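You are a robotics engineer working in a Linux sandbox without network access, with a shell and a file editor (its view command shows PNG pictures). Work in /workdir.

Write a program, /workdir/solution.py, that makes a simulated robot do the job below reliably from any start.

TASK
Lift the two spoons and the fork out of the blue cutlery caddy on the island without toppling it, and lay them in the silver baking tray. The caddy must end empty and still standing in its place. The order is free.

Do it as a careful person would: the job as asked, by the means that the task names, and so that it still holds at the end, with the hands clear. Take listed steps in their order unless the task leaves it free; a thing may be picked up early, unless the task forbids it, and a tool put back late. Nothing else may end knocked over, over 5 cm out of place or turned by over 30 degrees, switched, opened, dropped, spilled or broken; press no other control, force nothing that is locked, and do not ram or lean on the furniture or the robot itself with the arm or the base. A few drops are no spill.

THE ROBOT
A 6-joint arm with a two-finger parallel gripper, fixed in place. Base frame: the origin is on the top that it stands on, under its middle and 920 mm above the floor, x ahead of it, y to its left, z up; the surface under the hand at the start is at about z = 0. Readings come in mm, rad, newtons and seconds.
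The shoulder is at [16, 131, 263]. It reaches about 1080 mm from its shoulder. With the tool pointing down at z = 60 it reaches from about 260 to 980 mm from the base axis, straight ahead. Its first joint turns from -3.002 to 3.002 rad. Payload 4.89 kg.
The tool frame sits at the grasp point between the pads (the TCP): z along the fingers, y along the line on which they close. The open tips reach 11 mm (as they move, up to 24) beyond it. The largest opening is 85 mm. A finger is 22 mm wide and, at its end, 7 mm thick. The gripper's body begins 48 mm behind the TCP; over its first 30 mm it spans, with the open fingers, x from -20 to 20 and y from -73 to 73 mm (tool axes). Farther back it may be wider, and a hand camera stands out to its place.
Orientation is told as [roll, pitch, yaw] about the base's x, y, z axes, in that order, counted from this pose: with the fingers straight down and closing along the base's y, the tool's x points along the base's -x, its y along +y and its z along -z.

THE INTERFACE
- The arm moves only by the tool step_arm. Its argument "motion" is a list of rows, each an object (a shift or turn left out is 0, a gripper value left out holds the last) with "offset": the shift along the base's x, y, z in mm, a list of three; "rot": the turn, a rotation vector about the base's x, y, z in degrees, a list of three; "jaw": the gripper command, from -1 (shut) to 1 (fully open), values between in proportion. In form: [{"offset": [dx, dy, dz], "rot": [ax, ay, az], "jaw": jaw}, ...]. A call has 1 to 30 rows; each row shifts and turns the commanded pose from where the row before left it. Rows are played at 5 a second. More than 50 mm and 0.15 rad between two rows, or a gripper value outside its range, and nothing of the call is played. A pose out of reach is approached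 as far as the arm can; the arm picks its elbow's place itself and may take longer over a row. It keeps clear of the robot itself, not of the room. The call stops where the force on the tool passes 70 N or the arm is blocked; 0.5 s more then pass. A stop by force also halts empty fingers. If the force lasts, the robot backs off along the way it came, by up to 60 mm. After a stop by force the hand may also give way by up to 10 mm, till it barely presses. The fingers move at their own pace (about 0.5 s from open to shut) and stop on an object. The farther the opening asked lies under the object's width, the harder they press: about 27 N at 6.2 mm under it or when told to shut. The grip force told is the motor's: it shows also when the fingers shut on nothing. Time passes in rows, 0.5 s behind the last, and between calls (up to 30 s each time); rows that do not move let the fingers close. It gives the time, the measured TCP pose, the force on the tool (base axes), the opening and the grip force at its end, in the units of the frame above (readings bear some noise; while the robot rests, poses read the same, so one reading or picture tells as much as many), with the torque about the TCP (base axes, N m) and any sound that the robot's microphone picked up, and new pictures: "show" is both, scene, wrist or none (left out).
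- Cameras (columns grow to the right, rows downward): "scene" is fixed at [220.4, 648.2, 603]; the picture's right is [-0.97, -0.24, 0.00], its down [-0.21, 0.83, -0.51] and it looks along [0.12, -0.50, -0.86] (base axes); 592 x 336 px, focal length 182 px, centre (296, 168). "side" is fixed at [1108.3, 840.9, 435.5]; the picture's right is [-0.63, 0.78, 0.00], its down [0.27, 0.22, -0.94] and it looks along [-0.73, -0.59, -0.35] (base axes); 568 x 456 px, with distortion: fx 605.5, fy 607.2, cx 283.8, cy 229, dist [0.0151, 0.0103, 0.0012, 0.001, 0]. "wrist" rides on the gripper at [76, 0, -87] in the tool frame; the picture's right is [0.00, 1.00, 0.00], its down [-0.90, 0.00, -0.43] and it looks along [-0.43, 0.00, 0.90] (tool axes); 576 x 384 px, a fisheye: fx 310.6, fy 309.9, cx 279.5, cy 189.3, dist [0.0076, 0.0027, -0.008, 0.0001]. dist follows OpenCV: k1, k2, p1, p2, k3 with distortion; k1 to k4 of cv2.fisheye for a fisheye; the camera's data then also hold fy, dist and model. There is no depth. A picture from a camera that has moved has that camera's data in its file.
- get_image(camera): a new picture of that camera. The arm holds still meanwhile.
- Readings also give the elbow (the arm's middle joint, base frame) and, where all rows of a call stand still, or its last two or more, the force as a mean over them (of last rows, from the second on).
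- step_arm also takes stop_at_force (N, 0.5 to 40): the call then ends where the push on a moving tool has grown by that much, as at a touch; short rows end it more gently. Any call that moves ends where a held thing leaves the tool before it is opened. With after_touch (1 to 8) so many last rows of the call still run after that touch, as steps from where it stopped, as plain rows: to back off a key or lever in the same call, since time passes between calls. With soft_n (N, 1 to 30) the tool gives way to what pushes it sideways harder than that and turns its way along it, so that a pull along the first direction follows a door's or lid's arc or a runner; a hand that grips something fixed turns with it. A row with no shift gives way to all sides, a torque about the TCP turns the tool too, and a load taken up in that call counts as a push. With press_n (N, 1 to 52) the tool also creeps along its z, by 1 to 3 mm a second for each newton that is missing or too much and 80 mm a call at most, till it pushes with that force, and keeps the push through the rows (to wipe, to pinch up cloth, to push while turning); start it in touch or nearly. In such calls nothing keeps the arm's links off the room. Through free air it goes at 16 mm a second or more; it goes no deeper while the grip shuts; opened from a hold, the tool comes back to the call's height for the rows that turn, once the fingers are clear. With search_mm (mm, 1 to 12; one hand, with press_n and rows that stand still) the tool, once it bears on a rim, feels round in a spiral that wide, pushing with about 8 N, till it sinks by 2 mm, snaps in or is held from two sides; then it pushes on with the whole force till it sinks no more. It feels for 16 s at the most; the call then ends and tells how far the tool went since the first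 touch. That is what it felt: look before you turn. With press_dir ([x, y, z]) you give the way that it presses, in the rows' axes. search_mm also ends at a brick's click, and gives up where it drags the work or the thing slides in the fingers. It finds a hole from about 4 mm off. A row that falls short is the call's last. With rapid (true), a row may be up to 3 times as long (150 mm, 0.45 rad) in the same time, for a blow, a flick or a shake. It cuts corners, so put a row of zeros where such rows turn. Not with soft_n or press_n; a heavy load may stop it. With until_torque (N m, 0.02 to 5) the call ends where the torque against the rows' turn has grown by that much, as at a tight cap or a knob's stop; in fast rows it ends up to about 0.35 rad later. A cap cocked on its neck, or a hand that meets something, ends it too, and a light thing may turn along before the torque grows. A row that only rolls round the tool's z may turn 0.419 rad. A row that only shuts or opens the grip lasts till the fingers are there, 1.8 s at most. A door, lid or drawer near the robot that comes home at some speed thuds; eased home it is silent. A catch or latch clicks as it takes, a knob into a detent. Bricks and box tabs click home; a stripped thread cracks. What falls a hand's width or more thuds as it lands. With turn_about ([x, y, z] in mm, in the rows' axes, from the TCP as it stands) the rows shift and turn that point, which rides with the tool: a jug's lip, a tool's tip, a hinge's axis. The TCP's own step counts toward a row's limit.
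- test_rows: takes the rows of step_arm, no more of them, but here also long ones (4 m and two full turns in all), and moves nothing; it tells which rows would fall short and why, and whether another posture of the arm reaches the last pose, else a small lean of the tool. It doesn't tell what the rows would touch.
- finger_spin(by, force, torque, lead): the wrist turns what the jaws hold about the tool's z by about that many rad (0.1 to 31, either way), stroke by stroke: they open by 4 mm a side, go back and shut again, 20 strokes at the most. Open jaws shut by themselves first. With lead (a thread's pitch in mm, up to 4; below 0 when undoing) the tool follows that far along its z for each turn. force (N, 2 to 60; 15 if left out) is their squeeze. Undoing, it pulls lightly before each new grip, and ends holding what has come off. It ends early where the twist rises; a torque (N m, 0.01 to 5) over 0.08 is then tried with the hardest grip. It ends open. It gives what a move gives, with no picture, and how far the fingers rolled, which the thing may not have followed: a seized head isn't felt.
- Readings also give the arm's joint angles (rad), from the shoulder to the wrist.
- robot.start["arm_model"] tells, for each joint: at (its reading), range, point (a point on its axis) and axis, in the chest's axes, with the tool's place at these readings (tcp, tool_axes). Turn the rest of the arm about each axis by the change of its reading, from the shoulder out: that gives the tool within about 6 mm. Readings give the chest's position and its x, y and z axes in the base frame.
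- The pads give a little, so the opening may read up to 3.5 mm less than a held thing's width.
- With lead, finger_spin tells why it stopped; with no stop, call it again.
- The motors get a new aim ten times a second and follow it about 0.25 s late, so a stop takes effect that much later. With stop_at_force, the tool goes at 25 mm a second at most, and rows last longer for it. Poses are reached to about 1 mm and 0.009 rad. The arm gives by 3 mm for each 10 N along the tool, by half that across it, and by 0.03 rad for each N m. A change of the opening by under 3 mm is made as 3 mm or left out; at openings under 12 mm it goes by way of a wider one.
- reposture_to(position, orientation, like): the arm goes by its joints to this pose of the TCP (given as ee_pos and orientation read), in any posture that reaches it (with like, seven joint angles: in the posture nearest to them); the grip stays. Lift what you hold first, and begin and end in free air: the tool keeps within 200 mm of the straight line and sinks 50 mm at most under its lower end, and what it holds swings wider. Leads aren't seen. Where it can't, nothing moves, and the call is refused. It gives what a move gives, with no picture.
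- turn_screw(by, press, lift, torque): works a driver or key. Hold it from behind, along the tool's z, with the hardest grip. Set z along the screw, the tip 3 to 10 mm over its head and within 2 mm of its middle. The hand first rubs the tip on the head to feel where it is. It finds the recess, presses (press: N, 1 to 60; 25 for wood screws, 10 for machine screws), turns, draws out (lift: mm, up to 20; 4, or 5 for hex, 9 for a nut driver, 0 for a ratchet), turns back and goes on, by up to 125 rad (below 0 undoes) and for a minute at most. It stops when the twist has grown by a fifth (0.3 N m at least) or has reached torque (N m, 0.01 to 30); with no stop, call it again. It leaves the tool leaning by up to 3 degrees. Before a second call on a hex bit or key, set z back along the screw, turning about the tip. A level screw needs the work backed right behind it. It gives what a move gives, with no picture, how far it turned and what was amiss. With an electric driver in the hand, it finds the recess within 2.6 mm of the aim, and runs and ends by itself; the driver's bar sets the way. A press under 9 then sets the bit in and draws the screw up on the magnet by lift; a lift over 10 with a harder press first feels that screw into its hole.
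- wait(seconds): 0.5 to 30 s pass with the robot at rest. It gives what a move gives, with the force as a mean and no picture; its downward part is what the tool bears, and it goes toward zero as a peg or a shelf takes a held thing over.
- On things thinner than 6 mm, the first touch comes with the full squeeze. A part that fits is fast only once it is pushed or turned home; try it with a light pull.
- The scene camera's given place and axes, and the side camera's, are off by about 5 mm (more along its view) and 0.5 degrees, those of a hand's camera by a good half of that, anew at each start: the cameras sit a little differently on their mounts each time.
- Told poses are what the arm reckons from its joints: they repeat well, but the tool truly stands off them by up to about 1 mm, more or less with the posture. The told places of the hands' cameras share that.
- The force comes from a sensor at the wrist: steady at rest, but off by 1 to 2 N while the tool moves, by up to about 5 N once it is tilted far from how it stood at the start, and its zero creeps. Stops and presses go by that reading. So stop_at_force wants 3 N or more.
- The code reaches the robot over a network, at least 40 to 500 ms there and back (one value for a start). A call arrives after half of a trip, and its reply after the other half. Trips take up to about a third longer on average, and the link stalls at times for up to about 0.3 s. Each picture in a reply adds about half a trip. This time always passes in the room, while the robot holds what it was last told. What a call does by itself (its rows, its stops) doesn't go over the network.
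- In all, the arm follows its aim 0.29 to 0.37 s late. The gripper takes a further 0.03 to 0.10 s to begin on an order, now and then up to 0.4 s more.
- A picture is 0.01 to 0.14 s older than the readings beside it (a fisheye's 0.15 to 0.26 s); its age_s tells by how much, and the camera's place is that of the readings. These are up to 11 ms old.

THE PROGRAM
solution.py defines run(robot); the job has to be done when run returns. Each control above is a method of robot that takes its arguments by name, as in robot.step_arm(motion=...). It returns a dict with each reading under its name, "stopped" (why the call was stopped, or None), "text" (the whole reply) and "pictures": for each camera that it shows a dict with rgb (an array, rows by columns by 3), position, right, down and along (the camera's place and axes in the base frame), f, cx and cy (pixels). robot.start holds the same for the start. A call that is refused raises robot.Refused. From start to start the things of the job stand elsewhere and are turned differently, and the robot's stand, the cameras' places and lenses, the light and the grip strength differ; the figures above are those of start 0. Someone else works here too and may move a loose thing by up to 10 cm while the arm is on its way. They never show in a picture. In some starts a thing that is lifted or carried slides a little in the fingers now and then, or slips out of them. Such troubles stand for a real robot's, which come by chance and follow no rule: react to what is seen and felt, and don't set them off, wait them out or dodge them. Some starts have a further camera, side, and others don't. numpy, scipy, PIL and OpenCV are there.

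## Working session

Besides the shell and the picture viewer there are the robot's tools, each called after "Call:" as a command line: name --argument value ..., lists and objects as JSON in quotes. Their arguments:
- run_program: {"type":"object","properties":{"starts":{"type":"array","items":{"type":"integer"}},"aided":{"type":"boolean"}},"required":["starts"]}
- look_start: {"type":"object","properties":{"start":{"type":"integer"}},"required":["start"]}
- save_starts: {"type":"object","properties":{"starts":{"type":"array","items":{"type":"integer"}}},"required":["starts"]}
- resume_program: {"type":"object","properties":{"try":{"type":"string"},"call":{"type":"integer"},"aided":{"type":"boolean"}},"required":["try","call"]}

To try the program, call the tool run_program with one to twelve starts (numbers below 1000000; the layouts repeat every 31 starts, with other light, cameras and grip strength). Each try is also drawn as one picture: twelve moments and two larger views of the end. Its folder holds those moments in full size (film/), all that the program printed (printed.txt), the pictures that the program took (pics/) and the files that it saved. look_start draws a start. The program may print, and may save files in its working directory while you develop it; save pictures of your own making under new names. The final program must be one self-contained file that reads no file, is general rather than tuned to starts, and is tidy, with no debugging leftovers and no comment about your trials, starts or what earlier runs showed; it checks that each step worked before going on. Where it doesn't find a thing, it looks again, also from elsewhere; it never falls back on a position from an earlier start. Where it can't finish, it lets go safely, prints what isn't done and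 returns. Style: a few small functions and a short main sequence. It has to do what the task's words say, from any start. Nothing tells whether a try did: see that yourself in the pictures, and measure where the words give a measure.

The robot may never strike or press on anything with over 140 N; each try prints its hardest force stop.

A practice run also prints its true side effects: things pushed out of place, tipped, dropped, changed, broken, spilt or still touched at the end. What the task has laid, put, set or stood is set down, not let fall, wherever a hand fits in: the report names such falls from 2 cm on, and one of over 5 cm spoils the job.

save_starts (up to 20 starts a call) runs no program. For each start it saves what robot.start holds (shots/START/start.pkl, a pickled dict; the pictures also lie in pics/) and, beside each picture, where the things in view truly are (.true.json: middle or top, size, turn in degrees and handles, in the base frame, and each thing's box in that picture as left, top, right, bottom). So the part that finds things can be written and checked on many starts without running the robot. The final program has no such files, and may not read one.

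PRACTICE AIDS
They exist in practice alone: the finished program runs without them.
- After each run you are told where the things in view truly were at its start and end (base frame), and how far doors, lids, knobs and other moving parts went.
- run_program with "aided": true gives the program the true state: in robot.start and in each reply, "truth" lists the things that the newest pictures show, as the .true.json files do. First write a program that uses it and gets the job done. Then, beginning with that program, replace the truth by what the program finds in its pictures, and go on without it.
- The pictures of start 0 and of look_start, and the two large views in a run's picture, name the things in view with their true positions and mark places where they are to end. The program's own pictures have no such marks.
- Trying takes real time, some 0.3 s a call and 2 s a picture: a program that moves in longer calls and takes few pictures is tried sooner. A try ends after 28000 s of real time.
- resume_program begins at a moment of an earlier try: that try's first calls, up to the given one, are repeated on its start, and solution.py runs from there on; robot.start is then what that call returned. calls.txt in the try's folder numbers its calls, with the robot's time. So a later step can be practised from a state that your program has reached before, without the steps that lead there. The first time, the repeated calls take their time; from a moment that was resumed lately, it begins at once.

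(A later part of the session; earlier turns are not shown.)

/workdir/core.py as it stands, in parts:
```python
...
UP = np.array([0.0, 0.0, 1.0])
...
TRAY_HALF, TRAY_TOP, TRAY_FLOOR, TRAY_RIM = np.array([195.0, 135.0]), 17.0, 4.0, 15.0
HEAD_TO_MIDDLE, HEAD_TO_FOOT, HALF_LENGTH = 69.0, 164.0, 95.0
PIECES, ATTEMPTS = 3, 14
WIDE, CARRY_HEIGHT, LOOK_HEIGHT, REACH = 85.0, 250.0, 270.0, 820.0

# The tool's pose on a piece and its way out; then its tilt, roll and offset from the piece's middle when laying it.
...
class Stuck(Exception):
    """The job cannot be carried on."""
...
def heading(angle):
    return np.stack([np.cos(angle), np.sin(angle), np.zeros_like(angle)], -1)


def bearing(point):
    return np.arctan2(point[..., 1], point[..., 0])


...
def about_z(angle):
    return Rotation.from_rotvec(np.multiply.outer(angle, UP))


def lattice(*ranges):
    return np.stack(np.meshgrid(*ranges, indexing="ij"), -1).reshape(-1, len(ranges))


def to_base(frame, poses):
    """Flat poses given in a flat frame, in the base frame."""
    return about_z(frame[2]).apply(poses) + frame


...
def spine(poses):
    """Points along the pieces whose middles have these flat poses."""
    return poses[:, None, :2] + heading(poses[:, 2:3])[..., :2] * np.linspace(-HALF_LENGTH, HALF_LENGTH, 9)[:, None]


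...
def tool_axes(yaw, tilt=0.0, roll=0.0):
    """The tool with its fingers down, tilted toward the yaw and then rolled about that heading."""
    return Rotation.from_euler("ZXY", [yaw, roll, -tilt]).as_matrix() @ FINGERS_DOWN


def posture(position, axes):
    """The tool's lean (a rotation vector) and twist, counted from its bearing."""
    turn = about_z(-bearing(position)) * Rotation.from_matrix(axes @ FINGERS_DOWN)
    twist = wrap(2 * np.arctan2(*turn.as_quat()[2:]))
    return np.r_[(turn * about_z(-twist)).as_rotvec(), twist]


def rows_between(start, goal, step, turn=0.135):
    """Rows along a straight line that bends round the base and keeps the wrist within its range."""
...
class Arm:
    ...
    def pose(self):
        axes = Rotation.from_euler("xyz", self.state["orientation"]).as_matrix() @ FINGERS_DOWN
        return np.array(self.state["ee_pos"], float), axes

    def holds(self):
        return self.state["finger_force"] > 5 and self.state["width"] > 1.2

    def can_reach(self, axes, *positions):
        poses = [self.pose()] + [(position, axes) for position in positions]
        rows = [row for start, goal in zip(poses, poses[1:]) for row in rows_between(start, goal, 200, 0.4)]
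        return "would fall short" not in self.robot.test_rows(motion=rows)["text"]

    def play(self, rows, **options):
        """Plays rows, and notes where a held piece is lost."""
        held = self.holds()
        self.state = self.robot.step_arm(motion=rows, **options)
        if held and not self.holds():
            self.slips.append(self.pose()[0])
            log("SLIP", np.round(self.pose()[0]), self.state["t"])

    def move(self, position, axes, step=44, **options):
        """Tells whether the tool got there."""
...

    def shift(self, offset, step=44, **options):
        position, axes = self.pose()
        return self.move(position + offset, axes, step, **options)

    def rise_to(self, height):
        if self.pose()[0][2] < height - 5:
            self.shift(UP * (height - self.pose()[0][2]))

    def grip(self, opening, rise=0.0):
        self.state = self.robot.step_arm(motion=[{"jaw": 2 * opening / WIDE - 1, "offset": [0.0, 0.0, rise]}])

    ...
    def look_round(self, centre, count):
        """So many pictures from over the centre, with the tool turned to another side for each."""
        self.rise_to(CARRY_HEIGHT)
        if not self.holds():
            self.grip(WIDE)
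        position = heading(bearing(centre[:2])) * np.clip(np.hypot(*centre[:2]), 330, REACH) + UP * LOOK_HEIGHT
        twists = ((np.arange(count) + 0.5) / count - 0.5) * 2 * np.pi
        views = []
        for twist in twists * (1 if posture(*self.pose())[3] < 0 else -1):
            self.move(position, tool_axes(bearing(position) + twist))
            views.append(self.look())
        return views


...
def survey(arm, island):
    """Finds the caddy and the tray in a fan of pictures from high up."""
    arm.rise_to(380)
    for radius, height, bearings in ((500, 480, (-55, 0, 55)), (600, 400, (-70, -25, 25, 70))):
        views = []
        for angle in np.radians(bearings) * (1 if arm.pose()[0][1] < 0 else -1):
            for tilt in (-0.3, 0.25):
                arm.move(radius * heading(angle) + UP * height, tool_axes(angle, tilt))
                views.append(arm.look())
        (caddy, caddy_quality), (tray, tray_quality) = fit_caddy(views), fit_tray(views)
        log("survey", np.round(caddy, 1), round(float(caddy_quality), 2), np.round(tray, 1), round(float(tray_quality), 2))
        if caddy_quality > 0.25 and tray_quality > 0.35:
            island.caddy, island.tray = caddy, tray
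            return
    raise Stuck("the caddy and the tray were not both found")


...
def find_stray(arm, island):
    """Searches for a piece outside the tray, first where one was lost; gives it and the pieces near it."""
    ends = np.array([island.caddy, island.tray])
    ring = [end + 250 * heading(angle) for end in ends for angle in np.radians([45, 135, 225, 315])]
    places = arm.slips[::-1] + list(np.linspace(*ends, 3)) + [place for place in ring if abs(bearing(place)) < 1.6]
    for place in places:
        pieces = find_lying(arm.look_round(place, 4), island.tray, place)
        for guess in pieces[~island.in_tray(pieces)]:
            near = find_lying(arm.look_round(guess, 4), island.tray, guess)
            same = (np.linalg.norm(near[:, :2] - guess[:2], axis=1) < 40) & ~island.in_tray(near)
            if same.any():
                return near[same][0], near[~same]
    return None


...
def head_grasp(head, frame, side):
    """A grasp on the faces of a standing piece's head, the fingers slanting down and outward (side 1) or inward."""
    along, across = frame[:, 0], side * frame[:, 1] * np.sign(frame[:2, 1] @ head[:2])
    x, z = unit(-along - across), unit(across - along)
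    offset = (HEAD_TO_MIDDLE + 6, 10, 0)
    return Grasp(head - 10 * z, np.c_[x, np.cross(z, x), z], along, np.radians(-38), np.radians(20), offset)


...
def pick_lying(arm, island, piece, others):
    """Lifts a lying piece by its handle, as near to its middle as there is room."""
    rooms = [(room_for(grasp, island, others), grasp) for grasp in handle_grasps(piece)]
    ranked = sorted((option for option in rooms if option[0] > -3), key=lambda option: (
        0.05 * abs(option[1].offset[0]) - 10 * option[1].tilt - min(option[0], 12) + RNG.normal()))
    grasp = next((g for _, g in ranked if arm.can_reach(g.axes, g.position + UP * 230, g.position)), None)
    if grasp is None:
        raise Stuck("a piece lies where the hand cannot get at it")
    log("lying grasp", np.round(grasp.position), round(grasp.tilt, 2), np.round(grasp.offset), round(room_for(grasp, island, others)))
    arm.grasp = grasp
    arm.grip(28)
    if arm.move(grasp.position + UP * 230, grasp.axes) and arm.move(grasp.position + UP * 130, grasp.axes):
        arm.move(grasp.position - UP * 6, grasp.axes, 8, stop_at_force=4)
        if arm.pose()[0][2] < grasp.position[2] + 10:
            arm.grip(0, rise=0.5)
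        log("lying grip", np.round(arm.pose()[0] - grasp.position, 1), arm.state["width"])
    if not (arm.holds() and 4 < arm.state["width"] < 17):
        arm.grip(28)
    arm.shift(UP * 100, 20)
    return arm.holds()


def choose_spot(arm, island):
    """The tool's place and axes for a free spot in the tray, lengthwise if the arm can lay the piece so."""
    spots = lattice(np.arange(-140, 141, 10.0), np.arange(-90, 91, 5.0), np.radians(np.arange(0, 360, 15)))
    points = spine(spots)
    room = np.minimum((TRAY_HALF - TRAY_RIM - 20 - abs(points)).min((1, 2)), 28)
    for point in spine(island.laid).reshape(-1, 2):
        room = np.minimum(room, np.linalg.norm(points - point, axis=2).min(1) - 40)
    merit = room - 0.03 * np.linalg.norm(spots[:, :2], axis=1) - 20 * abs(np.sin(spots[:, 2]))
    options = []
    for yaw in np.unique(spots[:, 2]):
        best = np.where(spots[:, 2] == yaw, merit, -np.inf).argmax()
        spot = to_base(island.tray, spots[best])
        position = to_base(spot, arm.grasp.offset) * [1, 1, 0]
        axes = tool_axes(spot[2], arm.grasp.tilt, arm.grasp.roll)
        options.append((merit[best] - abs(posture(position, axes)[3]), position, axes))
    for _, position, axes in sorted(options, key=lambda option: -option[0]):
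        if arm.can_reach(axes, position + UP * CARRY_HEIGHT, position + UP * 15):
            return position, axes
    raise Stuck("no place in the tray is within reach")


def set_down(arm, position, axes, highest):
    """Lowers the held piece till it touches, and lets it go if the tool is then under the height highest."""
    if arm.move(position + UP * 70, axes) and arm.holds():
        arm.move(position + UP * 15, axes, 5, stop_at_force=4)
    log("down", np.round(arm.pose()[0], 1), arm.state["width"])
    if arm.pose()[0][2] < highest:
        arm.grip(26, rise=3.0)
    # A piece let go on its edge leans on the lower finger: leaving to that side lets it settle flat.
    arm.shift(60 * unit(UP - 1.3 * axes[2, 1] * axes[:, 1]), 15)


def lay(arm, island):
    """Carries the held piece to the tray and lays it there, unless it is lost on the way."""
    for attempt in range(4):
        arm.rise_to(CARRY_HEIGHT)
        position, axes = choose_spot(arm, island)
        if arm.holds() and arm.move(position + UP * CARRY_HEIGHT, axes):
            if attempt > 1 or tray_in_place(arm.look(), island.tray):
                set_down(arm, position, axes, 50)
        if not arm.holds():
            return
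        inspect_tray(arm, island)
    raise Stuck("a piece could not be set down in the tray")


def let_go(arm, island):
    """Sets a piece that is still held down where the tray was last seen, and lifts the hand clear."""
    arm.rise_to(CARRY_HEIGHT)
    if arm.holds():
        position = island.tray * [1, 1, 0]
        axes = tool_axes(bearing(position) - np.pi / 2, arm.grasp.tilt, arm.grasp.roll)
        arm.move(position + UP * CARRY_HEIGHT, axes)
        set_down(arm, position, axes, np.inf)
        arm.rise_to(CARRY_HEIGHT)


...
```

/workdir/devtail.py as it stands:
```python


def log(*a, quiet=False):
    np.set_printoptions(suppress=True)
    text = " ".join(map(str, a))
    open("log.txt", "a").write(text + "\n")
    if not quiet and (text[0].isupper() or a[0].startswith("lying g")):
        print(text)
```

```bash
cd /workdir && cat runs/010_start33/probe.txt | head -120; cat devprobe.py; grep -n "move" runs/009_start33/log.txt | awk '{print}' | tail -50
```

```text
look -100:  wayB   wayB   wayB   wayB   wayB   wayB   wayB   wayB   wayB 
#joint 6 at its end (1 is at the shoulder)
look  -80:  400B   400B   400B   400B   400B   400B   400B   400B   420J 
#joint 6 at its end (1 is at the shoulder)
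#joint 6 at its end (1 is at the shoulder)
look  -60:   ok     ok     ok     ok     ok     ok     ok    280J   420J 
#joint 6 at its end (1 is at the shoulder)
#joint 6 at its end (1 is at the shoulder)
look  -30:   ok     ok     ok     ok     ok     ok     ok    280J   400J 
#joint 6 at its end (1 is at the shoulder)
#joint 6 at its end (1 is at the shoulder)
look    0:   ok     ok     ok     ok     ok     ok     ok    260J   340J 
#joint 6 at its end (1 is at the shoulder)
look   30:   ok     ok     ok     ok     ok     ok     ok     ok    280J 
look   50:  360B   360B   360B   360B   360B   360B   360B   360B   360B 
look   60:  380B   380B   380B   380B   380B   380B   380B   380B   380B 
look   70:  360B   360B   360B   360B   360B   360B   360B   360B   360B 
look   80:  360B   360B   360B   360B   360B   360B   360B   360B   360B 
look   90:  360B   360B   360B   360B   360B   360B   360B   360B   360B 
look  100:  380B   380B   380B   380B   380B   380B   380B   380B   380B 
look  110:  380B   380B   380B   380B   380B   380B   380B   380B   380B 
lay -100:  wayB   wayB   wayB   wayB   480B   380B   260B   380B   440B 
lay  -80:  540B   540B   560B   480B   320B    ok    280B   400B   460B 
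lay  -60:  540B   500B   440B   320B    ok    260B   300B   400B   480B 
lay  -30:  560B   560B   300B   260B    ok     ok     ok    360B   400B 
lay    0:  480B   480B   340B    ok     ok     ok     ok    340B   400B 
lay   30:  480B   480B   360B    ok     ok     ok     ok    320B   380B 
lay   50:  460B   460B   340B    ok     ok     ok     ok    280B   340B 
lay   60:  480B   460B   340B    ok     ok     ok     ok    260B   320B 
lay   70:  480B   460B   340B    ok     ok     ok     ok     ok    320B 
lay   80:  460B   460B   320B    ok     ok     ok     ok     ok    300B 
lay   90:  440B   440B   320B    ok     ok     ok     ok     ok    300B 
lay  100:  420B   420B   300B    ok     ok     ok     ok     ok    300B 
lay  110:  420B   400B   280B    ok     ok     ok     ok    300B   280B 
over -100:  wayB   wayB   wayB   wayB   wayB   500B   300B   400B   460B 
#joint 6 at its end (1 is at the shoulder)
over  -80:  560B   560B   wayB   560B   260B    ok     ok    260B   420J 
#joint 6 at its end (1 is at the shoulder)
over  -60:  400B   320B   440B   320B    ok     ok     ok    280B   400J 
over  -30:  420B   340B   300B    ok     ok     ok     ok    280B   340B 
over    0:  440B   360B   320B    ok     ok     ok     ok     ok    320B 
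over   30:  440B   400B   320B    ok     ok     ok     ok    320B   340B 
over   50:  420B   400B   300B    ok     ok     ok     ok    320B   340B 
over   60:  400B   400B   300B    ok     ok     ok     ok    320B   340B 
over   70:  400B   420B   280B    ok     ok     ok     ok    340B   340B 
over   80:  400B   420B   360B    ok     ok     ok    260B   340B   360B 
over   90:  wayB   400B   360B    ok     ok     ok    260B   360B   360B 
over  100:  wayB   wayB   360B    ok     ok     ok    280B   380B   380B 
over  110:  wayB   wayB   360B    ok     ok     ok    300B   400B   400B 
low -100:  wayB   wayB   wayB   wayB   wayB   wayB   wayB   wayB   wayB 
#joint 6 at its end (1 is at the shoulder)
low  -80:  380B   380B   380B   380B   380B   380B   380B   380B   420J 
#joint 6 at its end (1 is at the shoulder)
low  -60:  300B   300B   320B   300B   300B   300B   320B   300B   420J 
#joint 6 at its end (1 is at the shoulder)
low  -30:  320B   320B   320B   320B   320B   320B   320B   320B   400J 
#joint 6 at its end (1 is at the shoulder)
low    0:  340B   340B   340B   340B   340B   340B   340B   340B   340J 
low   30:  320B   320B   320B   320B   320B   320B   320B   320B   320B 
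low   50:  300B   300B   300B   300B   300B   300B   300B   300B   300B 
low   60:  300B   300B   300B   300B   300B   300B   300B   300B   300B 
low   70:  280B   280B   280B   280B   280B   280B   280B   280B   280B 
low   80:  280B   280B   280B   280B   280B   280B   280B   280B   280B 
low   90:  260B   260B   260B   260B   260B   260B   260B   260B   260B 
low  100:  260B   260B   260B   260B   260B   260B   260B   260B   260B 
low  110:   ok     ok     ok     ok     ok     ok     ok     ok     ok  

import re
def run(robot):
    arm=Arm(robot); arm.rise_to(380); arm.move(np.array([600,0,400.]),tool_axes(0))
    out=open('probe.txt','w')
    for name,z,tilt,roll in (('look',270,0,0),('lay',30,-0.66,0.35),('over',250,-0.66,0.35),('low',25,0,0)):
      for az in (-100,-80,-60,-30,0,30,50,60,70,80,90,100,110):
        line=f'{name} {az:4d}:'
        for tw in (-150,-135,-90,-45,0,45,90,135,150):
            a=np.radians(az); axes=tool_axes(a+np.radians(tw),tilt,roll)
            mid=(620*heading(a)+UP*z,axes)
            rows=rows_between(arm.pose(),mid,400,0.5); n=len(rows)
            rows+=[{'offset':(-20*heading(a)).tolist()}]*18
            t=robot.test_rows(motion=rows)['text']
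            m=re.search(r'row (\d+): ([^;]*)',t)
            if not m: line+='   ok  '
            else:
                k=int(m.group(1))-n
                line+=(f' {620-20*k:4d}' if k>0 else '  way')+('B ' if 'body' in m.group(2) else 'J ' if 'joint' in m.group(2) else '? ')
                if 'body' not in m.group(2): out.write('#'+m.group(2)+'\n')
        out.write(line+'\n')
    out.close()
102:move [598. 189. 270.] [ 0.  0. -0.] None 84.7 0.1 417.2
103:move [598. 189. 270.] [0. 0. 1.] None 84.7 0.1 422.0
105:move [414. 330. 270.] [-0. -1. -0.] None 84.7 0.0 430.7
106:move [414. 330. 270.] [ 0.  1. -0.] None 84.7 0.0 435.5
107:move [414. 330. 270.] [-0.  0. -1.] None 84.7 0.2 440.2
108:move [414. 330. 270.] [-0.  0.  0.] None 84.7 0.0 445.1
110:move [230. 472. 270.] [-0.  0.  1.] None 84.7 0.1 453.8
111:move [230. 472. 270.] [ 1. -0. -0.] None 84.7 0.0 458.7
112:move [230. 472. 270.] [ 1. -0. -0.] None 84.7 0.0 463.5
113:move [230. 472. 270.] [-1. -0. -0.] None 84.7 0.1 468.3
117:move [742. 350. 270.] [-0. -1. -1.] None 84.7 0.0 485.9
118:move [742. 350. 270.] [-0. -0. -0.] None 84.7 0.0 490.7
119:move [742. 350. 270.] [-1. -0. -0.] None 84.7 0.1 495.5
120:move [742. 350. 270.] [ 1. -0. -0.] None 84.7 0.0 500.2
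122:move [421. 366. 270.] [-1.  1.  0.] None 84.7 0.0 509.6
123:move [421. 366. 270.] [-0.  0.  0.] None 84.7 0.1 514.4
124:move [421. 366. 270.] [-0.  0.  0.] None 84.7 0.2 519.3
125:move [421. 366. 270.] [0. 0. 1.] None 84.7 0.0 524.1
129:move [514. 357. 270.] [-0. -0. -0.] None 84.7 0.0 540.3
130:move [514. 357. 270.] [ 0. -0.  0.] None 84.7 0.0 545.0
131:move [514. 357. 270.] [ 0. -1. -0.] None 84.7 0.1 549.9
132:move [514. 357. 270.] [ 0. -1. -0.] None 84.7 0.0 554.7
134:move [421.  12. 270.] [-0.  1.  0.] None 84.7 0.0 564.0
135:move [421.  12. 270.] [ 0. -0. -0.] None 84.7 0.0 568.9
136:move [421.  12. 270.] [ 0. -0. -0.] None 84.7 0.1 573.7
137:move [421.  12. 270.] [ 0. -0. -0.] None 84.7 0.1 578.5
139:move [775.  12. 270.] [ 0. -0.  0.] None 84.7 0.0 587.8
140:move [775.  12. 270.] [ 0. -1.  0.] None 84.7 0.0 592.5
141:move [775.  12. 270.] [ 0. -1.  0.] None 84.7 0.2 597.4
142:move [775.  12. 270.] [0. 0. 1.] None 84.7 0.1 602.1
144:move [406. 648. 270.] [-1.  1.  0.] None 84.7 0.2 613.2
145:move [406. 648. 270.] [ 1. -1.  0.] None 84.7 0.0 618.0
146:move [406. 648. 270.] [-1.  1. -0.] None 84.7 0.2 622.8
147:move [406. 648. 270.] [-0.  0. -0.] None 84.7 0.1 627.6
149:move [ 53. 648. 270.] [-0.  0. -0.] None 84.7 0.1 637.4
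150:move [ 53. 648. 270.] [ 1.  0. -0.] None 84.7 0.1 642.2
151:move [ 53. 648. 270.] [1. 0. 0.] None 84.7 0.0 647.0
152:move [ 53. 648. 270.] [-0.  0.  0.] None 84.7 0.1 651.8
155:move [ 58. 325. 270.] [-1. 39.  0.] None 84.7 0.0 665.1
156:move [ 58. 325. 270.] [-1. 39. -0.] None 84.7 0.0 667.7
157:move [ 58. 325. 270.] [-1. 37. -0.] None 84.7 0.1 670.4
158:move [ 58. 325. 270.] [-1. 37. -0.] None 84.7 0.1 677.4
160:move [406. 295. 270.] [-349.   67.   -0.] None 84.7 0.1 685.3
161:move [406. 295. 270.] [-349.   67.   -0.] None 84.7 0.1 688.0
162:move [406. 295. 270.] [-349.   67.   -0.] None 84.7 0.1 690.5
163:move [406. 295. 270.] [-349.   67.   -0.] None 84.7 0.0 697.5
165:move [230. 472. 270.] [ 0.  0. -0.] None 84.7 0.0 706.1
166:move [230. 472. 270.] [-0.  0.  0.] None 84.7 0.0 710.9
167:move [230. 472. 270.] [0. 0. 0.] None 84.7 0.1 715.8
168:move [230. 472. 270.] [-0.  0. -0.] None 84.7 0.0 720.6
```

```bash
cd /workdir && cp core.py core_v9.py && python3 - <<'E'
s=open('core.py').read()
def rep(a,b):
    global s
    assert s.count(a)==1,(a,s.count(a))
    s=s.replace(a,b)
rep("WIDE, CARRY_HEIGHT, LOOK_HEIGHT, REACH = 85.0, 250.0, 270.0, 820.0",
    "WIDE, CARRY_HEIGHT, LOOK_HEIGHT, LOOK_RADII = 85.0, 250.0, 270.0, (410.0, 820.0)")
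rep('''    def shift(self, offset, step=44, **options):''','''    def travel(self, position, axes):
        """Moves through free air; where the robot's own body is in the way, by a detour farther out."""
        if self.move(position, axes) or self.state["stopped"]:
            return not self.state["stopped"]
        log("DETOUR", np.round(self.pose()[0]), np.round(position))
        for point, turned in (self.pose(), (position, axes)):
            self.move(580 * heading(bearing(point)) + UP * max(point[2], LOOK_HEIGHT), turned)
        return self.move(position, axes)

    def shift(self, offset, step=44, **options):''')
rep("np.clip(np.hypot(*centre[:2]), 330, REACH)","np.clip(np.hypot(*centre[:2]), *LOOK_RADII)")
rep("self.move(position, tool_axes(bearing(position) + twist))","self.travel(position, tool_axes(bearing(position) + twist))")
rep("arm.move(radius * heading(angle) + UP * height, tool_axes(angle, tilt))","arm.travel(radius * heading(angle) + UP * height, tool_axes(angle, tilt))")
rep('''    places = arm.slips[::-1] + list(np.linspace(*ends, 3)) + [place for place in ring if abs(bearing(place)) < 1.6]
''','''    places = arm.slips[::-1] + list(np.linspace(*ends, 3)) + [place for place in ring if -1.15 < bearing(place) < 1.65]
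''')
rep("offset = (HEAD_TO_MIDDLE + 6, 10, 0)","offset = (HEAD_TO_MIDDLE + 6, 22, 0)")
rep('''    if not (arm.holds() and 4 < arm.state["width"] < 17):
        arm.grip(28)
''','''    if not (arm.holds() and arm.state["width"] < 17):
        arm.grip(28)
    elif arm.state["width"] < 5:
        arm.grasp = grasp._replace(roll=LAYING_ROLL)
''')
rep("along, np.radians(-38), np.radians(20), offset)","along, LAYING_TILT, LAYING_ROLL, offset)")
rep("PIECES, ATTEMPTS = 3, 14\n","PIECES, ATTEMPTS = 3, 14\nLAYING_TILT, LAYING_ROLL = np.radians([-38, 20])\n")
rep("if arm.holds() and arm.move(position + UP * CARRY_HEIGHT, axes):","if arm.holds() and arm.travel(position + UP * CARRY_HEIGHT, axes):")
rep("        arm.move(position + UP * CARRY_HEIGHT, axes)\n        set_down(arm, position, axes, np.inf)","        arm.travel(position + UP * CARRY_HEIGHT, axes)\n        set_down(arm, position, axes, np.inf)")
open('core.py','w').write(s)
E
cat > devrec.py <<'E'


_lay = lay
DROPS = []


def lay(arm, island):
    """dev: loses the first few pieces on purpose."""
    if len(DROPS) < 3 and arm.grasp.tilt == LAYING_TILT:
        k = len(DROPS); DROPS.append(1)
        arm.rise_to(CARRY_HEIGHT)
        position, axes = choose_spot(arm, island)
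        rows = rows_between(arm.pose(), (position + UP * 250, axes), 44)
        n = int(len(rows) * (0.5, 0.22, 0.72)[k])
        rows[n]['jaw'] = 0.0
        arm.play(rows[:n + 3][:30])
        return
    _lay(arm, island)
E
cat core.py devtail.py devrec.py > solution.py && python3 -c "import solution"
```

```text
(no output)
```

Call:
run_program --starts '[2,9,16,22]' --aided true

```text
start 2: the program ran to its end; ended at 887 s after 430 calls; force stops 0; side effects: spoon was dropped, not set down; spoon was dropped, not set down; fork was dropped, not set down; picture: runs/011_start2/film.png
truly, at the start (base frame, mm): spoon middle [567.0, 235.0, 101.0], turned 93.0 degrees; baking tray middle [231.0, 471.0, 9.0], turned -66.0 degrees; spoon middle [570.0, 173.0, 93.0], turned 93.0 degrees; fork middle [629.0, 142.0, 100.0], turned -88.0 degrees; cutlery caddy middle [598.0, 188.0, 74.0], turned -177.0 degrees
truly, at the end (base frame, mm): spoon middle [294.0, 495.0, 8.0], turned 114.0 degrees; baking tray middle [231.0, 471.0, 9.0], turned -66.0 degrees; spoon middle [229.0, 474.0, 8.0], turned -67.0 degrees; fork middle [166.0, 440.0, 6.0], turned 114.0 degrees; cutlery caddy middle [599.0, 188.0, 74.0], turned -177.0 degrees
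SLIP [316. 425. 292.] 76.2
SLIP [621. 126. 299.] 153.6
SLIP [456. 281. 321.] 204.3
SLIP [224. 497. 262.] 288.4
lying grasp [333. 433.  35.] 0.0 [20.  0.  0.] 13
lying grip [ 0.  -0.  -5.6] 11.6
lying grasp [428. 432.  35.] 0.0 [20.  0.  0.] 12
lying grip [ 0.3  0.1 -6.6] 8.7
lying grasp [515. 306.  20.] -0.35 [18.  0.  0.] 12
lying grip [-0.3 -0.4  6.9] 8.4
Done: the caddy stands empty and the three pieces lie in the tray.

start 9: the program ran to its end; ended at 643 s after 315 calls; force stops 0; side effects: spoon was dropped, not set down; fork was dropped, not set down; spoon was dropped, not set down; spoon was let fall 23 cm into its place; picture: runs/011_start9/film.png
truly, at the start (base frame, mm): spoon middle [610.0, 459.0, 101.0], turned 93.0 degrees; baking tray middle [226.0, 514.0, 9.0], turned 24.0 degrees; spoon middle [614.0, 397.0, 93.0], turned 93.0 degrees; fork middle [672.0, 366.0, 100.0], turned -88.0 degrees; cutlery caddy middle [641.0, 412.0, 74.0], turned -177.0 degrees; mug middle [321.0, 174.0, 49.0], turned 135.0 degrees; island top near drawer middle [306.0, 511.0, -130.0], slid to 0.0 (shut 0.0, open 390.0)
truly, at the end (base frame, mm): spoon middle [184.0, 588.0, 8.0], turned -156.0 degrees; baking tray middle [226.0, 514.0, 9.0], turned 24.0 degrees; spoon middle [330.0, 483.0, 7.0], turned 4.0 degrees; fork middle [214.0, 543.0, 6.0], turned 24.0 degrees; cutlery caddy middle [642.0, 412.0, 74.0], turned -177.0 degrees
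truly, parts that move: island top near drawer slides from 0 (shut) to 390 (open) mm: 0 at the start, 0 to 0 on the way, 0 at the end; island middle near drawer slides from 0 (shut) to 390 (open) mm: 0 at the start, 0 to 0 on the way, 0 at the end
SLIP [366. 539. 279.] 77.2
SLIP [504. 438. 316.] 155.0
SLIP [308. 558. 258.] 233.9
lying grasp [426. 351.  24.] 0.0 [0. 0. 0.] 77
lying grip [-0.4 -0.1  0.3] 10.4
lying grasp [445. 603.  37.] 0.0 [-10.   0.   0.] 21
lying grip [-0.2 -0.3 -5.7] 9.6
Done: the caddy stands empty and the three pieces lie in the tray.

start 16: the program ran to its end; ended at 457 s after 228 calls; force stops 0; side effects: spoon was dropped, not set down; fork was dropped, not set down; spoon was let fall 2 cm into its place; spoon was let fall 23 cm into its place; fork was let fall 25 cm into its place; picture: runs/011_start16/film.png
truly, at the start (base frame, mm): spoon middle [616.0, -235.0, 101.0], turned 48.0 degrees; baking tray middle [294.0, 150.0, 9.0], turned -102.0 degrees; spoon middle [575.0, -281.0, 93.0], turned 48.0 degrees; fork middle [594.0, -344.0, 100.0], turned -133.0 degrees; cutlery caddy middle [605.0, -290.0, 74.0], turned 138.0 degrees; mug middle [210.0, -231.0, 49.0], turned 90.0 degrees
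truly, at the end (base frame, mm): spoon middle [294.0, 153.0, 8.0], turned -61.0 degrees; baking tray middle [294.0, 150.0, 9.0], turned -102.0 degrees; spoon middle [344.0, 34.0, 14.0], turned 41.0 degrees; fork middle [572.0, -155.0, 2.0], turned 35.0 degrees; cutlery caddy middle [605.0, -290.0, 74.0], turned 138.0 degrees; island top far drawer middle [130.0, 196.0, -130.0], slid to 0.0 (shut 0.0, open 390.0)
truly, parts that move: island top far drawer slides from 0 (shut) to 390 (open) mm: 0 at the start, 0 to 0 on the way, 0 at the end; island top near drawer slides from 0 (shut) to 390 (open) mm: 0 at the start, 0 to 0 on the way, 0 at the end; island middle near drawer slides from 0 (shut) to 390 (open) mm: 0 at the start, 0 to 0 on the way, 0 at the end
SLIP [391.  85. 286.] 84.1
SLIP [ 456. -117.  318.] 173.2
SLIP [332. 165. 264.] 264.9
lying grasp [450.  89.  27.] 0.0 [0. 0. 0.] 0
lying grip [-0.3  0.1 -2.4] 10.1
Not done: no place in the tray is within reach; 0 of 3 pieces were seen in the tray.

start 22: the program ran to its end; ended at 953 s after 445 calls; force stops 0; side effects: fork was dropped, not set down; spoon was dropped, not set down; spoon was dropped, not set down; picture: runs/011_start22/film.png
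truly, at the start (base frame, mm): spoon middle [687.0, -35.0, 101.0], turned 48.0 degrees; baking tray middle [287.0, 288.0, 9.0], turned 16.0 degrees; spoon middle [646.0, -81.0, 93.0], turned 48.0 degrees; fork middle [665.0, -144.0, 100.0], turned -133.0 degrees; cutlery caddy middle [676.0, -90.0, 74.0], turned 138.0 degrees; mug middle [281.0, -31.0, 49.0], turned 90.0 degrees
truly, at the end (base frame, mm): spoon middle [306.0, 220.0, 8.0], turned 16.0 degrees; baking tray middle [287.0, 288.0, 9.0], turned 16.0 degrees; spoon middle [289.0, 289.0, 7.0], turned -164.0 degrees; fork middle [259.0, 353.0, 6.0], turned 15.0 degrees; cutlery caddy middle [676.0, -90.0, 74.0], turned 138.0 degrees
SLIP [462. 217. 287.] 80.6
SLIP [521.  53. 316.] 158.5
SLIP [375. 305. 256.] 237.8
lying grasp [303. 214.  33.] 0.0 [70.  0.  0.] 13
lying grip [ 0.  -0.3 -3.4] 14.8
lying grasp [533. 125.  25.] 0.0 [-10.   0.   0.] 59
lying grip [-0.  -0.9 -0.8] 10.7
lying grasp [ 537. -150.   22.] 0.0 [20.  0.  0.] 10
lying grip [0.3 0.1 2.3] 8.9
Done: the caddy stands empty and the three pieces lie in the tray.
```

```bash
cd /workdir && grep -v "^move" runs/011_start16/log.txt; tail -12 runs/011_start16/log.txt; echo; grep -v "^move" runs/011_start2/log.txt; echo; grep -v "^move" runs/011_start22/log.txt
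```

```text
survey [ 600.9 -289.2    2.4] 0.55 [293.3 147.9   1.4] 0.83
caddy [ 604.9 -289.1    2.4] [ 1.5  3.1 -7.3] 0.84
standing [0.21, 0.71, 0.57, 0.7]
SLIP [391.  85. 286.] 84.1
tray [292.7 150.6   1.4] 0.89
lying [450.5  89.4   1.3   4.2   0. ] 0.94
lying [ 76.4 277.5   0.    6.7   0. ] 0.29
caddy [ 605.  -289.2    2.4] [0. 0. 0.] 0.88
standing [0.22, 0.72, 0.2, 0.7]
SLIP [ 456. -117.  318.] 173.2
tray [293.1 150.8   1.4] 0.9
lying [450.4  89.2   1.3   4.3   0. ] 0.92
lying [ 83.2 277.8   0.    4.3   0. ] 0.26
caddy [ 605.1 -289.1    2.4] [ 0.1  0.1 -0.5] 0.94
standing [0.21, 0.26, 0.23, 0.69]
SLIP [332. 165. 264.] 264.9
tray [293.2 150.9   1.4] 0.9
lying [450.6  89.1   1.3   4.1   0. ] 0.93
lying [344.1  34.2   0.7   9.8   0.1] 0.52
lying [334.1  38.6   3.8   4.7  -0. ] 0.31
caddy [ 605.2 -289.3    2.4] [-0.1 -0.1 -0. ] 1.0
standing [0.21, 0.25, 0.2, 0.21]
lying [450.7  89.3   1.3   4.    0. ] 0.94
lying [343.5  34.2   0.7  10.6   0.1] 0.51
lying [333.8  40.2   3.8   8.7  -0.1] 0.3
lying [450.1  89.7   1.3   4.8   0. ] 1.05
lying [342.5  34.8   0.7   9.8   0.1] 0.54
lying [271.2 104.6   2.9   0.1   0. ] 0.32
lying grasp [450.  89.  27.] 0.0 [0. 0. 0.] 0
lying grip [-0.3  0.1 -2.4] 10.1
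down [292.9 150.8  55.2] 10.1
move [450.  89. 257.] [0. 0. 1.] None 28.4 0.1 424.1
move [450.  89. 157.] [-0.  0. -0.] None 28.4 0.1 425.7
move [450.  89.  21.] [-0.  0.  3.] stopped in row 17: the force on the tool changed b 28.4 0.0 432.3
lying grip [-0.3  0.1 -2.4] 10.1
move [450.  89. 124.] [-1. -0. -0.] None 10.1 28.6 435.7
move [449.  89. 250.] [ 0.  1. -0.] None 10.1 29.1 437.2
move [293. 151. 250.] [ 0.  0. -0.] None 10.1 28.9 448.1
move [293. 151.  70.] [ 0. -0. -0.] None 10.1 28.6 450.1
move [293. 151.  15.] [-0. -0. 40.] None 10.1 28.6 451.8
down [292.9 150.8  55.2] 10.1
move [293. 150. 118.] [-0.  0. -0.] None 25.9 0.1 454.9
move [293. 151. 250.] [ 0. -0. -0.] None 25.9 0.1 456.6

survey [593.7 185.    0. ] 0.62 [227.3 467.2   2. ] 1.03
caddy [597.6 189.    0.1] [ 0.4  2.  -2.1] 0.83
standing [0.72, 0.54, 0.74, 0.25]
SLIP [316. 425. 292.] 76.2
tray [228.9 471.1   2. ] 0.99
lying [409.4 414.2   0.6  12.5  -0.1] 0.72
lying [376.2 421.2   0.8   2.7   0. ] 0.27
caddy [597.5 189.    0.1] [0. 0. 0.] 0.85
standing [0.72, 0.24, 0.73, 0.25]
SLIP [621. 126. 299.] 153.6
caddy [597.4 189.2   0.1] [ 0.   0.1 -0.5] 0.84
standing [0.7, 0.25, 0.77, 0.24]
SLIP [456. 281. 321.] 204.3
tray [229.  471.1   2. ] 1.0
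lying [409.8 414.1   0.6  13.2  -0.1] 0.77
lying [375.1 420.    0.8   3.4   0. ] 0.28
caddy [597.7 189.3   0. ] [-0.1  0.   0.3] 0.9
standing [0.72, 0.21, 0.25, 0.23]
SLIP [224. 497. 262.] 288.4
tray [229.1 471.4   2. ] 0.96
lying [344.7 452.2   1.1  13.8   0.1] 0.75
lying [410.5 414.1   0.6  12.6  -0.1] 0.75
lying [376.4 420.2   0.8   2.8   0. ] 0.29
caddy [597.7 189.4   0. ] [-0.1  0.  -0.3] 0.94
standing [0.2, 0.22, 0.25, 0.23]
lying [345.8 451.6   1.1  11.6   0.1] 0.76
lying [376.  419.2   0.8   4.2   0. ] 0.33
lying [407.6 416.7   0.6  17.7  -0.2] 0.85
lying [342.5 452.    1.1  15.1   0.1] 0.69
lying [507.3 288.4   1.1   0.4   0. ] 0.4
lying grasp [333. 433.  35.] 0.0 [20.  0.  0.] 13
lying grip [ 0.  -0.  -5.6] 11.6
over 0.48 0.51
down [221.1 490.6  28.6] 11.2
tray [228.5 471.3   2. ] 1.01
lying [228.4 473.7   5.1   5.1   0. ] 0.85
lying [411.8 414.9   0.6  13.   -0.1] 0.76
lying [375.9 419.3   0.8   3.2   0. ] 0.3
caddy [597.7 189.4   0. ] [0. 0. 0.] 0.94
standing [0.22, 0.22, 0.26, 0.24]
lying [228.2 473.8   5.1   9.   -0. ] 0.8
lying [412.4 415.    0.6  13.9  -0.1] 0.46
lying [376.2 420.2   0.8   3.4   0. ] 0.25
lying [408.9 417.8   0.6  16.6  -0.2] 0.94
lying [506.8 289.    1.1  -0.4  -0. ] 0.86
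lying [226.8 474.9   5.1   8.    0. ] 0.65
lying grasp [428. 432.  35.] 0.0 [20.  0.  0.] 12
lying grip [ 0.3  0.1 -6.6] 8.7
over 0.47 0.5
down [285.1 517.5  28.7] 8.7
tray [228.7 471.3   2. ] 1.02
lying [227.9 474.6   5.1   6.3   0. ] 0.81
lying [294.2 498.1   2.    2.8   0. ] 0.77
lying [164.5 621.3   0.4   0.2   0. ] 0.22
caddy [597.7 189.4   0. ] [ 0.1 -0.1 -0.1] 0.96
standing [0.2, 0.22, 0.24, 0.24]
lying [228.6 473.6   5.1   3.8   0. ] 0.82
lying [293.3 497.1   2.    5.6   0. ] 0.75
lying [243.3 485.7   4.9   7.   -0.1] 0.2
lying [507.  291.3   1.1  -0.7  -0. ] 1.0
lying [563.1 319.2   0.8   1.    0. ] 0.2
lying [506.3 290.9   1.1  -0.4  -0. ] 0.97
lying [288.6 404.8   1.8  16.6  -0.1] 0.17
lying grasp [515. 306.  20.] -0.35 [18.  0.  0.] 12
lying grip [-0.3 -0.4  6.9] 8.4
over 0.61 0.62
down [157.4 459.5  31.5] 8.0
tray [228.5 471.4   2. ] 1.02
lying [228.5 473.5   5.1   4.4   0. ] 0.84
lying [293.8 498.3   2.    3.2   0. ] 0.77
lying [165.2 438.9   2.    4.    0. ] 0.66
caddy [597.8 189.4   0. ] [-0.   0.1 -0. ] 0.94
standing [0.21, 0.24, 0.25, 0.24]

survey [675.8 -92.2   2.4] 0.55 [291.1 284.8   0.3] 0.95
caddy [676.2 -89.7   2.4] [ 4.2 -1.3  0.8] 0.89
standing [0.21, 0.74, 0.56, 0.74]
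SLIP [462. 217. 287.] 80.6
tray [287.4 288.4   0.3] 0.96
lying [332.2 102.4   3.2   7.1  -0. ] 0.16
caddy [676.2 -89.6   2.4] [-0.  -0.   0.4] 0.92
standing [0.19, 0.75, 0.2, 0.77]
SLIP [521.  53. 316.] 158.5
tray [287.1 288.4   0.3] 0.96
lying [441.1 321.5   5.    5.9  -0.1] 0.14
caddy [676.3 -89.7   2.4] [0. 0. 0.] 0.95
standing [0.2, 0.21, 0.18, 0.75]
SLIP [375. 305. 256.] 237.8
tray [287.2 288.2   0.3] 0.93
lying [372.5 193.8   6.   14.    0.1] 0.49
lying [437.2 329.2   5.    6.9   0. ] 0.15
caddy [676.4 -89.6   2.4] [ 0.1  0.  -0.4] 1.0
standing [0.2, 0.2, 0.17, 0.19]
lying [372.  192.4   6.   12.7   0.1] 0.51
lying [383.5 199.7   2.8  10.3  -0.1] 0.2
lying [545.3 125.9   0.    2.9   0. ] 0.97
lying [371.8 194.    6.   16.6   0.1] 0.61
lying [397.1 194.3   5.8  10.5  -0. ] 0.16
lying grasp [303. 214.  33.] 0.0 [70.  0.  0.] 13
lying grip [ 0.  -0.3 -3.4] 14.8
over 0.38 0.43
down [354.9 307.8  28.4] 14.8
tray [287.2 288.3   0.3] 0.96
lying [286.2 289.6   3.4   6.9  -0.1] 0.81
lying [291.8 286.6   0.3   0.   -0. ] 0.19
caddy [676.3 -89.8   2.4] [-0.2  0.   0.3] 1.01
standing [0.19, 0.2, 0.16, 0.19]
lying [286.3 289.3   3.4   4.1  -0. ] 0.8
lying [290.2 285.3   0.3   3.1  -0. ] 0.16
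lying [542.2 126.2   0.    3.1   0. ] 1.02
lying [ 537.9 -132.8    4.8    1.    -0. ] 0.24
lying [542.9 125.7   0.    3.   -0. ] 0.89
lying [357.  297.2   3.3  10.   -0.1] 0.32
lying grasp [533. 125.  25.] 0.0 [-10.   0.   0.] 59
lying grip [-0.  -0.9 -0.8] 10.7
over 0.43 0.45
down [297.3 217.7  29. ] 10.7
tray [287.3 288.2   0.3] 0.96
lying [286.4 289.8   3.4   6.6  -0.1] 0.8
lying [307.5 220.    0.3   7.7   0. ] 0.8
lying [291.8 286.5   0.3   0.2   0. ] 0.2
caddy [676.4 -89.7   2.4] [0.1 0.  0. ] 1.02
standing [0.19, 0.2, 0.18, 0.19]
lying [306.7 218.6   0.3   5.2   0. ] 0.81
lying [286.6 289.4   3.4   5.   -0. ] 0.8
lying [287.2 227.7   0.1  15.5  -0. ] 0.18
lying [322.7 206.9   3.3  22.   -0.1] 0.41
lying [ 537.7 -132.2    4.8    2.2    0. ] 0.23
lying [305.3 218.8   0.3   7.1   0. ] 0.75
lying [285.4 290.    3.4   2.9  -0. ] 0.68
lying [293.8 281.    3.3   5.   -0. ] 0.23
lying [ 535.1 -129.9    4.7    0.    -0. ] 0.62
lying [ 796.3 -262.     3.1   16.7    0.1] 0.24
lying [ 536.4 -129.9    4.7    0.     0. ] 0.9
lying [ 652.4 -146.3    2.4    0.1   -0. ] 0.27
lying grasp [ 537. -150.   22.] 0.0 [20.  0.  0.] 10
lying grip [0.3 0.1 2.3] 8.9
over 0.46 0.5
down [277.  358.5  28.2] 8.9
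tray [287.3 288.2   0.3] 0.97
lying [307.1 219.8   0.3   8.4   0. ] 0.81
lying [287.5 290.    3.4   8.1  -0.1] 0.78
lying [256.7 353.9   0.3   2.3   0. ] 0.74
caddy [676.3 -89.7   2.4] [0. 0. 0.] 1.0
standing [0.21, 0.21, 0.19, 0.23]
```

View /workdir/runs/011_start16/film.png

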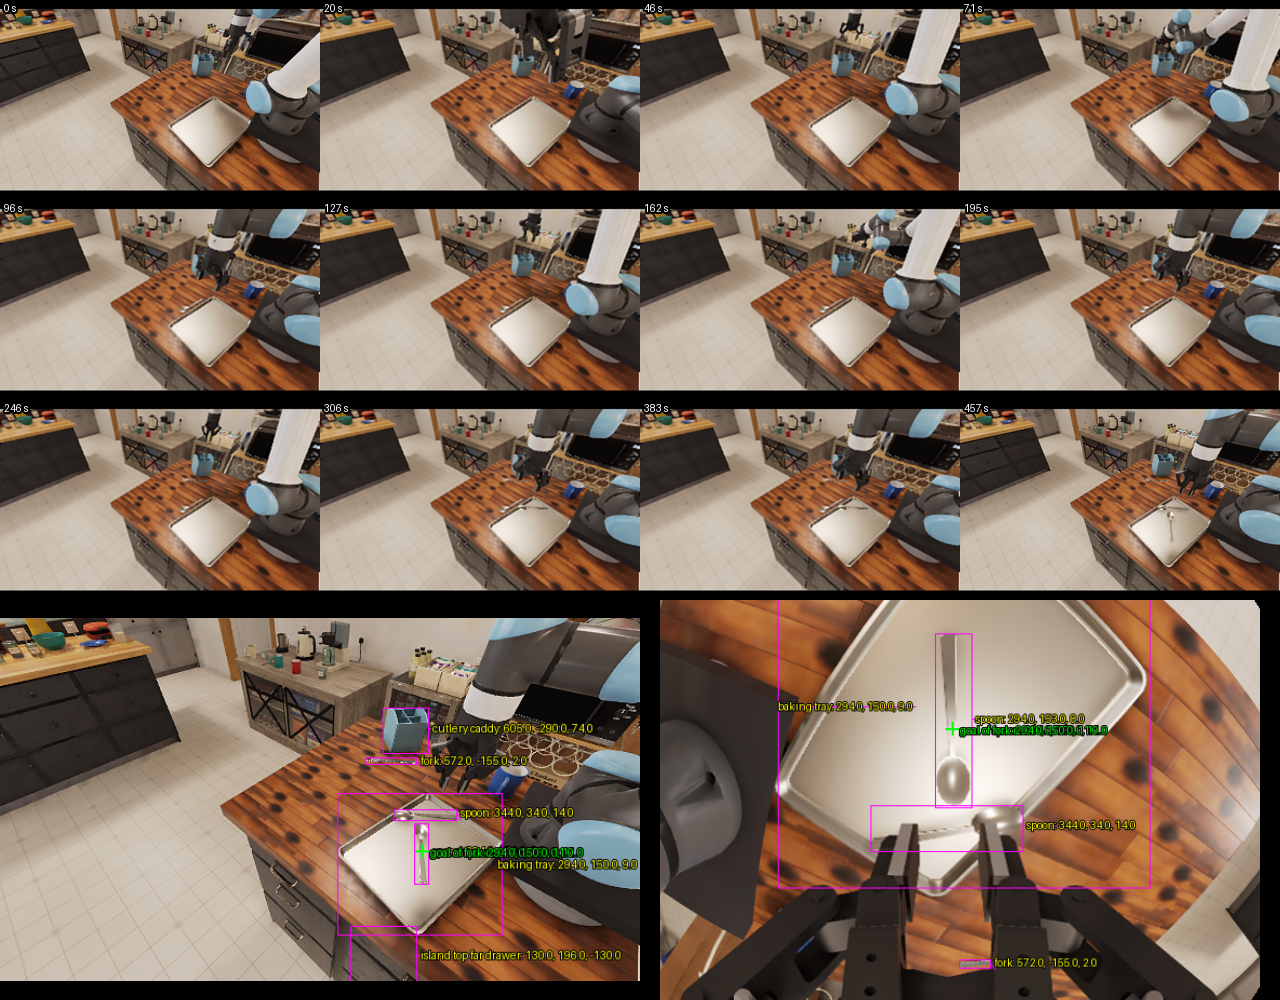

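```bash
cd /workdir && python3 - <<'E'
s=open('core.py').read()
def rep(a,b):
    global s
    assert s.count(a)==1,(a,s.count(a))
    s=s.replace(a,b)
old=s[s.index("def choose_spot"):s.index("def set_down")]
new='''def choose_spot(arm, island):
    """The tool's place and axes for a free spot in the tray, lengthwise if the arm can lay the piece so."""
    spots = lattice(np.arange(-140, 141, 10.0), np.arange(-90, 91, 5.0), np.radians(np.arange(0, 360, 15)))
    points = spine(spots)
    room = np.minimum((TRAY_HALF - TRAY_RIM - 20 - abs(points)).min((1, 2)), 28)
    for point in spine(island.laid).reshape(-1, 2):
        room = np.minimum(room, np.linalg.norm(points - point, axis=2).min(1) - 40)
    merit = room - 0.03 * np.linalg.norm(spots[:, :2], axis=1) - 20 * abs(np.sin(spots[:, 2]))
    spots = to_base(island.tray, spots)
    positions = (spots + about_z(spots[:, 2]).apply(arm.grasp.offset)) * [1, 1, 0]
    radii, options = np.linalg.norm(positions, axis=1), {}
    for yaw, least in lattice(np.unique(spots[:, 2]), [0, NEAREST_UPRIGHT]):
        best = np.where((spots[:, 2] == yaw) & (radii > least), merit, -np.inf).argmax()
        axes = tool_axes(spots[best, 2], arm.grasp.tilt, arm.grasp.roll)
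        options[best] = (merit[best] - abs(posture(positions[best], axes)[3]), positions[best], axes)
    for _, position, axes in sorted(options.values(), key=lambda option: -option[0]):
        if arm.can_reach(axes, position + UP * CARRY_HEIGHT, position + UP * 15):
            return position, axes
    raise Stuck("no place in the tray is within reach")


'''
s=s.replace(old,new)
rep("WIDE, CARRY_HEIGHT, LOOK_HEIGHT, LOOK_RADII = 85.0, 250.0, 270.0, (410.0, 820.0)",
    "WIDE, CARRY_HEIGHT, LOOK_HEIGHT = 85.0, 250.0, 270.0\nNEAREST_UPRIGHT, LOOK_RADII = 370.0, (410.0, 820.0)")
rep("        position = island.tray * [1, 1, 0]\n","        position = heading(bearing(island.tray)) * max(np.hypot(*island.tray[:2]), NEAREST_UPRIGHT)\n")
open('core.py','w').write(s)
E
cat core.py devtail.py devrec.py > solution.py && python3 -c "import solution"
```

```text
(no output)
```

Call:
run_program --starts '[16,8,27]' --aided true

```text
start 16: the program ran to its end; ended at 751 s after 328 calls; force stops 0; side effects: spoon was dropped, not set down; spoon was dropped, not set down; fork was dropped, not set down; spoon was let fall 23 cm into its place; picture: runs/012_start16/film.png
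truly, at the start (base frame, mm): spoon middle [616.0, -235.0, 101.0], turned 48.0 degrees; baking tray middle [294.0, 150.0, 9.0], turned -102.0 degrees; spoon middle [575.0, -281.0, 93.0], turned 48.0 degrees; fork middle [594.0, -344.0, 100.0], turned -133.0 degrees; cutlery caddy middle [605.0, -290.0, 74.0], turned 138.0 degrees; mug middle [210.0, -231.0, 49.0], turned 90.0 degrees
truly, at the end (base frame, mm): spoon middle [277.0, 163.0, 8.0], turned -101.0 degrees; baking tray middle [288.0, 148.0, 9.0], turned -101.0 degrees; spoon middle [324.0, 43.0, 8.0], turned 47.0 degrees; fork middle [214.0, 164.0, 6.0], turned 79.0 degrees; cutlery caddy middle [606.0, -289.0, 74.0], turned 138.0 degrees
truly, parts that move: island top far drawer slides from 0 (shut) to 390 (open) mm: 0 at the start, 0 to 0 on the way, 0 at the end; island top near drawer slides from 0 (shut) to 390 (open) mm: 0 at the start, 0 to 0 on the way, 0 at the end; island middle near drawer slides from 0 (shut) to 390 (open) mm: 0 at the start, 0 to 0 on the way, 0 at the end; island middle far drawer slides from 0 (shut) to 390 (open) mm: 0 at the start, 0 to 0 on the way, 0 at the end
SLIP [390.  86. 286.] 84.9
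SLIP [ 457. -117.  318.] 176.0
SLIP [336. 162. 266.] 270.4
lying grasp [382. 206.  35.] 0.0 [-20.   0.   0.] 23
lying grip [-0.8 -0.  -5.3] 11.5
lying grasp [ 599. -140.   23.] -0.35 [28.  0.  0.] 11
lying grip [ 0.3 -0.3  3.1] 7.9
Done: the caddy stands empty and the three pieces lie in the tray.

start 8: the program ran to its end; ended at 976 s after 422 calls; force stops 0; side effects: spoon was dropped, not set down; fork was dropped, not set down; spoon was dropped, not set down; picture: runs/012_start8/film.png
truly, at the start (base frame, mm): spoon middle [649.0, 316.0, 101.0], turned 93.0 degrees; baking tray middle [110.0, 380.0, 9.0], turned -23.0 degrees; spoon middle [652.0, 254.0, 93.0], turned 93.0 degrees; fork middle [710.0, 223.0, 100.0], turned -88.0 degrees; cutlery caddy middle [680.0, 269.0, 74.0], turned -177.0 degrees
truly, at the end (base frame, mm): spoon middle [139.0, 450.0, 7.0], turned 159.0 degrees; baking tray middle [110.0, 381.0, 9.0], turned -23.0 degrees; spoon middle [39.0, 362.0, 8.0], turned 157.0 degrees; fork middle [111.0, 382.0, 6.0], turned -23.0 degrees; cutlery caddy middle [679.0, 270.0, 74.0], turned -177.0 degrees
SLIP [250. 367. 292.] 89.3
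SLIP [447. 274. 321.] 177.2
SLIP [109. 382. 262.] 268.4
lying grasp [528. 271.  24.] 0.0 [50.  0.  0.] 18
lying grip [-0.4  0.2  0. ] 13.6
lying grasp [389. 401.  23.] 0.0 [0. 0. 0.] 25
lying grip [ 0.1 -0.   1.2] 10.0
lying grasp [258. 362.  39.] 0.0 [-20.   0.   0.] 13
lying grip [ 0.5 -0.1 -4.5] 8.8
Done: the caddy stands empty and the three pieces lie in the tray.

start 27: the program ran to its end; ended at 1009 s after 465 calls; force stops 0; side effects: fork was dropped, not set down; spoon was dropped, not set down; spoon was let fall 24 cm into its place; fork was let fall 22 cm into its place; picture: runs/012_start27/film.png
truly, at the start (base frame, mm): spoon middle [598.0, 471.0, 101.0], turned 93.0 degrees; baking tray middle [348.0, 615.0, 9.0], turned 86.0 degrees; spoon middle [602.0, 409.0, 93.0], turned 93.0 degrees; fork middle [660.0, 378.0, 100.0], turned -88.0 degrees; cutlery caddy middle [629.0, 424.0, 74.0], turned -177.0 degrees; mug middle [309.0, 186.0, 49.0], turned 135.0 degrees
truly, at the end (base frame, mm): spoon middle [480.0, 455.0, 4.0], turned -95.0 degrees; baking tray middle [348.0, 615.0, 9.0], turned 86.0 degrees; spoon middle [379.0, 613.0, 8.0], turned -90.0 degrees; fork middle [449.0, 508.0, 16.0], turned -75.0 degrees; cutlery caddy middle [629.0, 425.0, 74.0], turned -177.0 degrees
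truly, parts that move: island top near drawer slides from 0 (shut) to 390 (open) mm: 0 at the start, 0 to 0 on the way, 0 at the end
SLIP [439. 519. 289.] 86.6
SLIP [531. 434. 316.] 165.7
SLIP [396. 533. 268.] 247.4
Not done: the caddy is empty, but a piece was not found; 1 of 3 pieces were seen in the tray.
```

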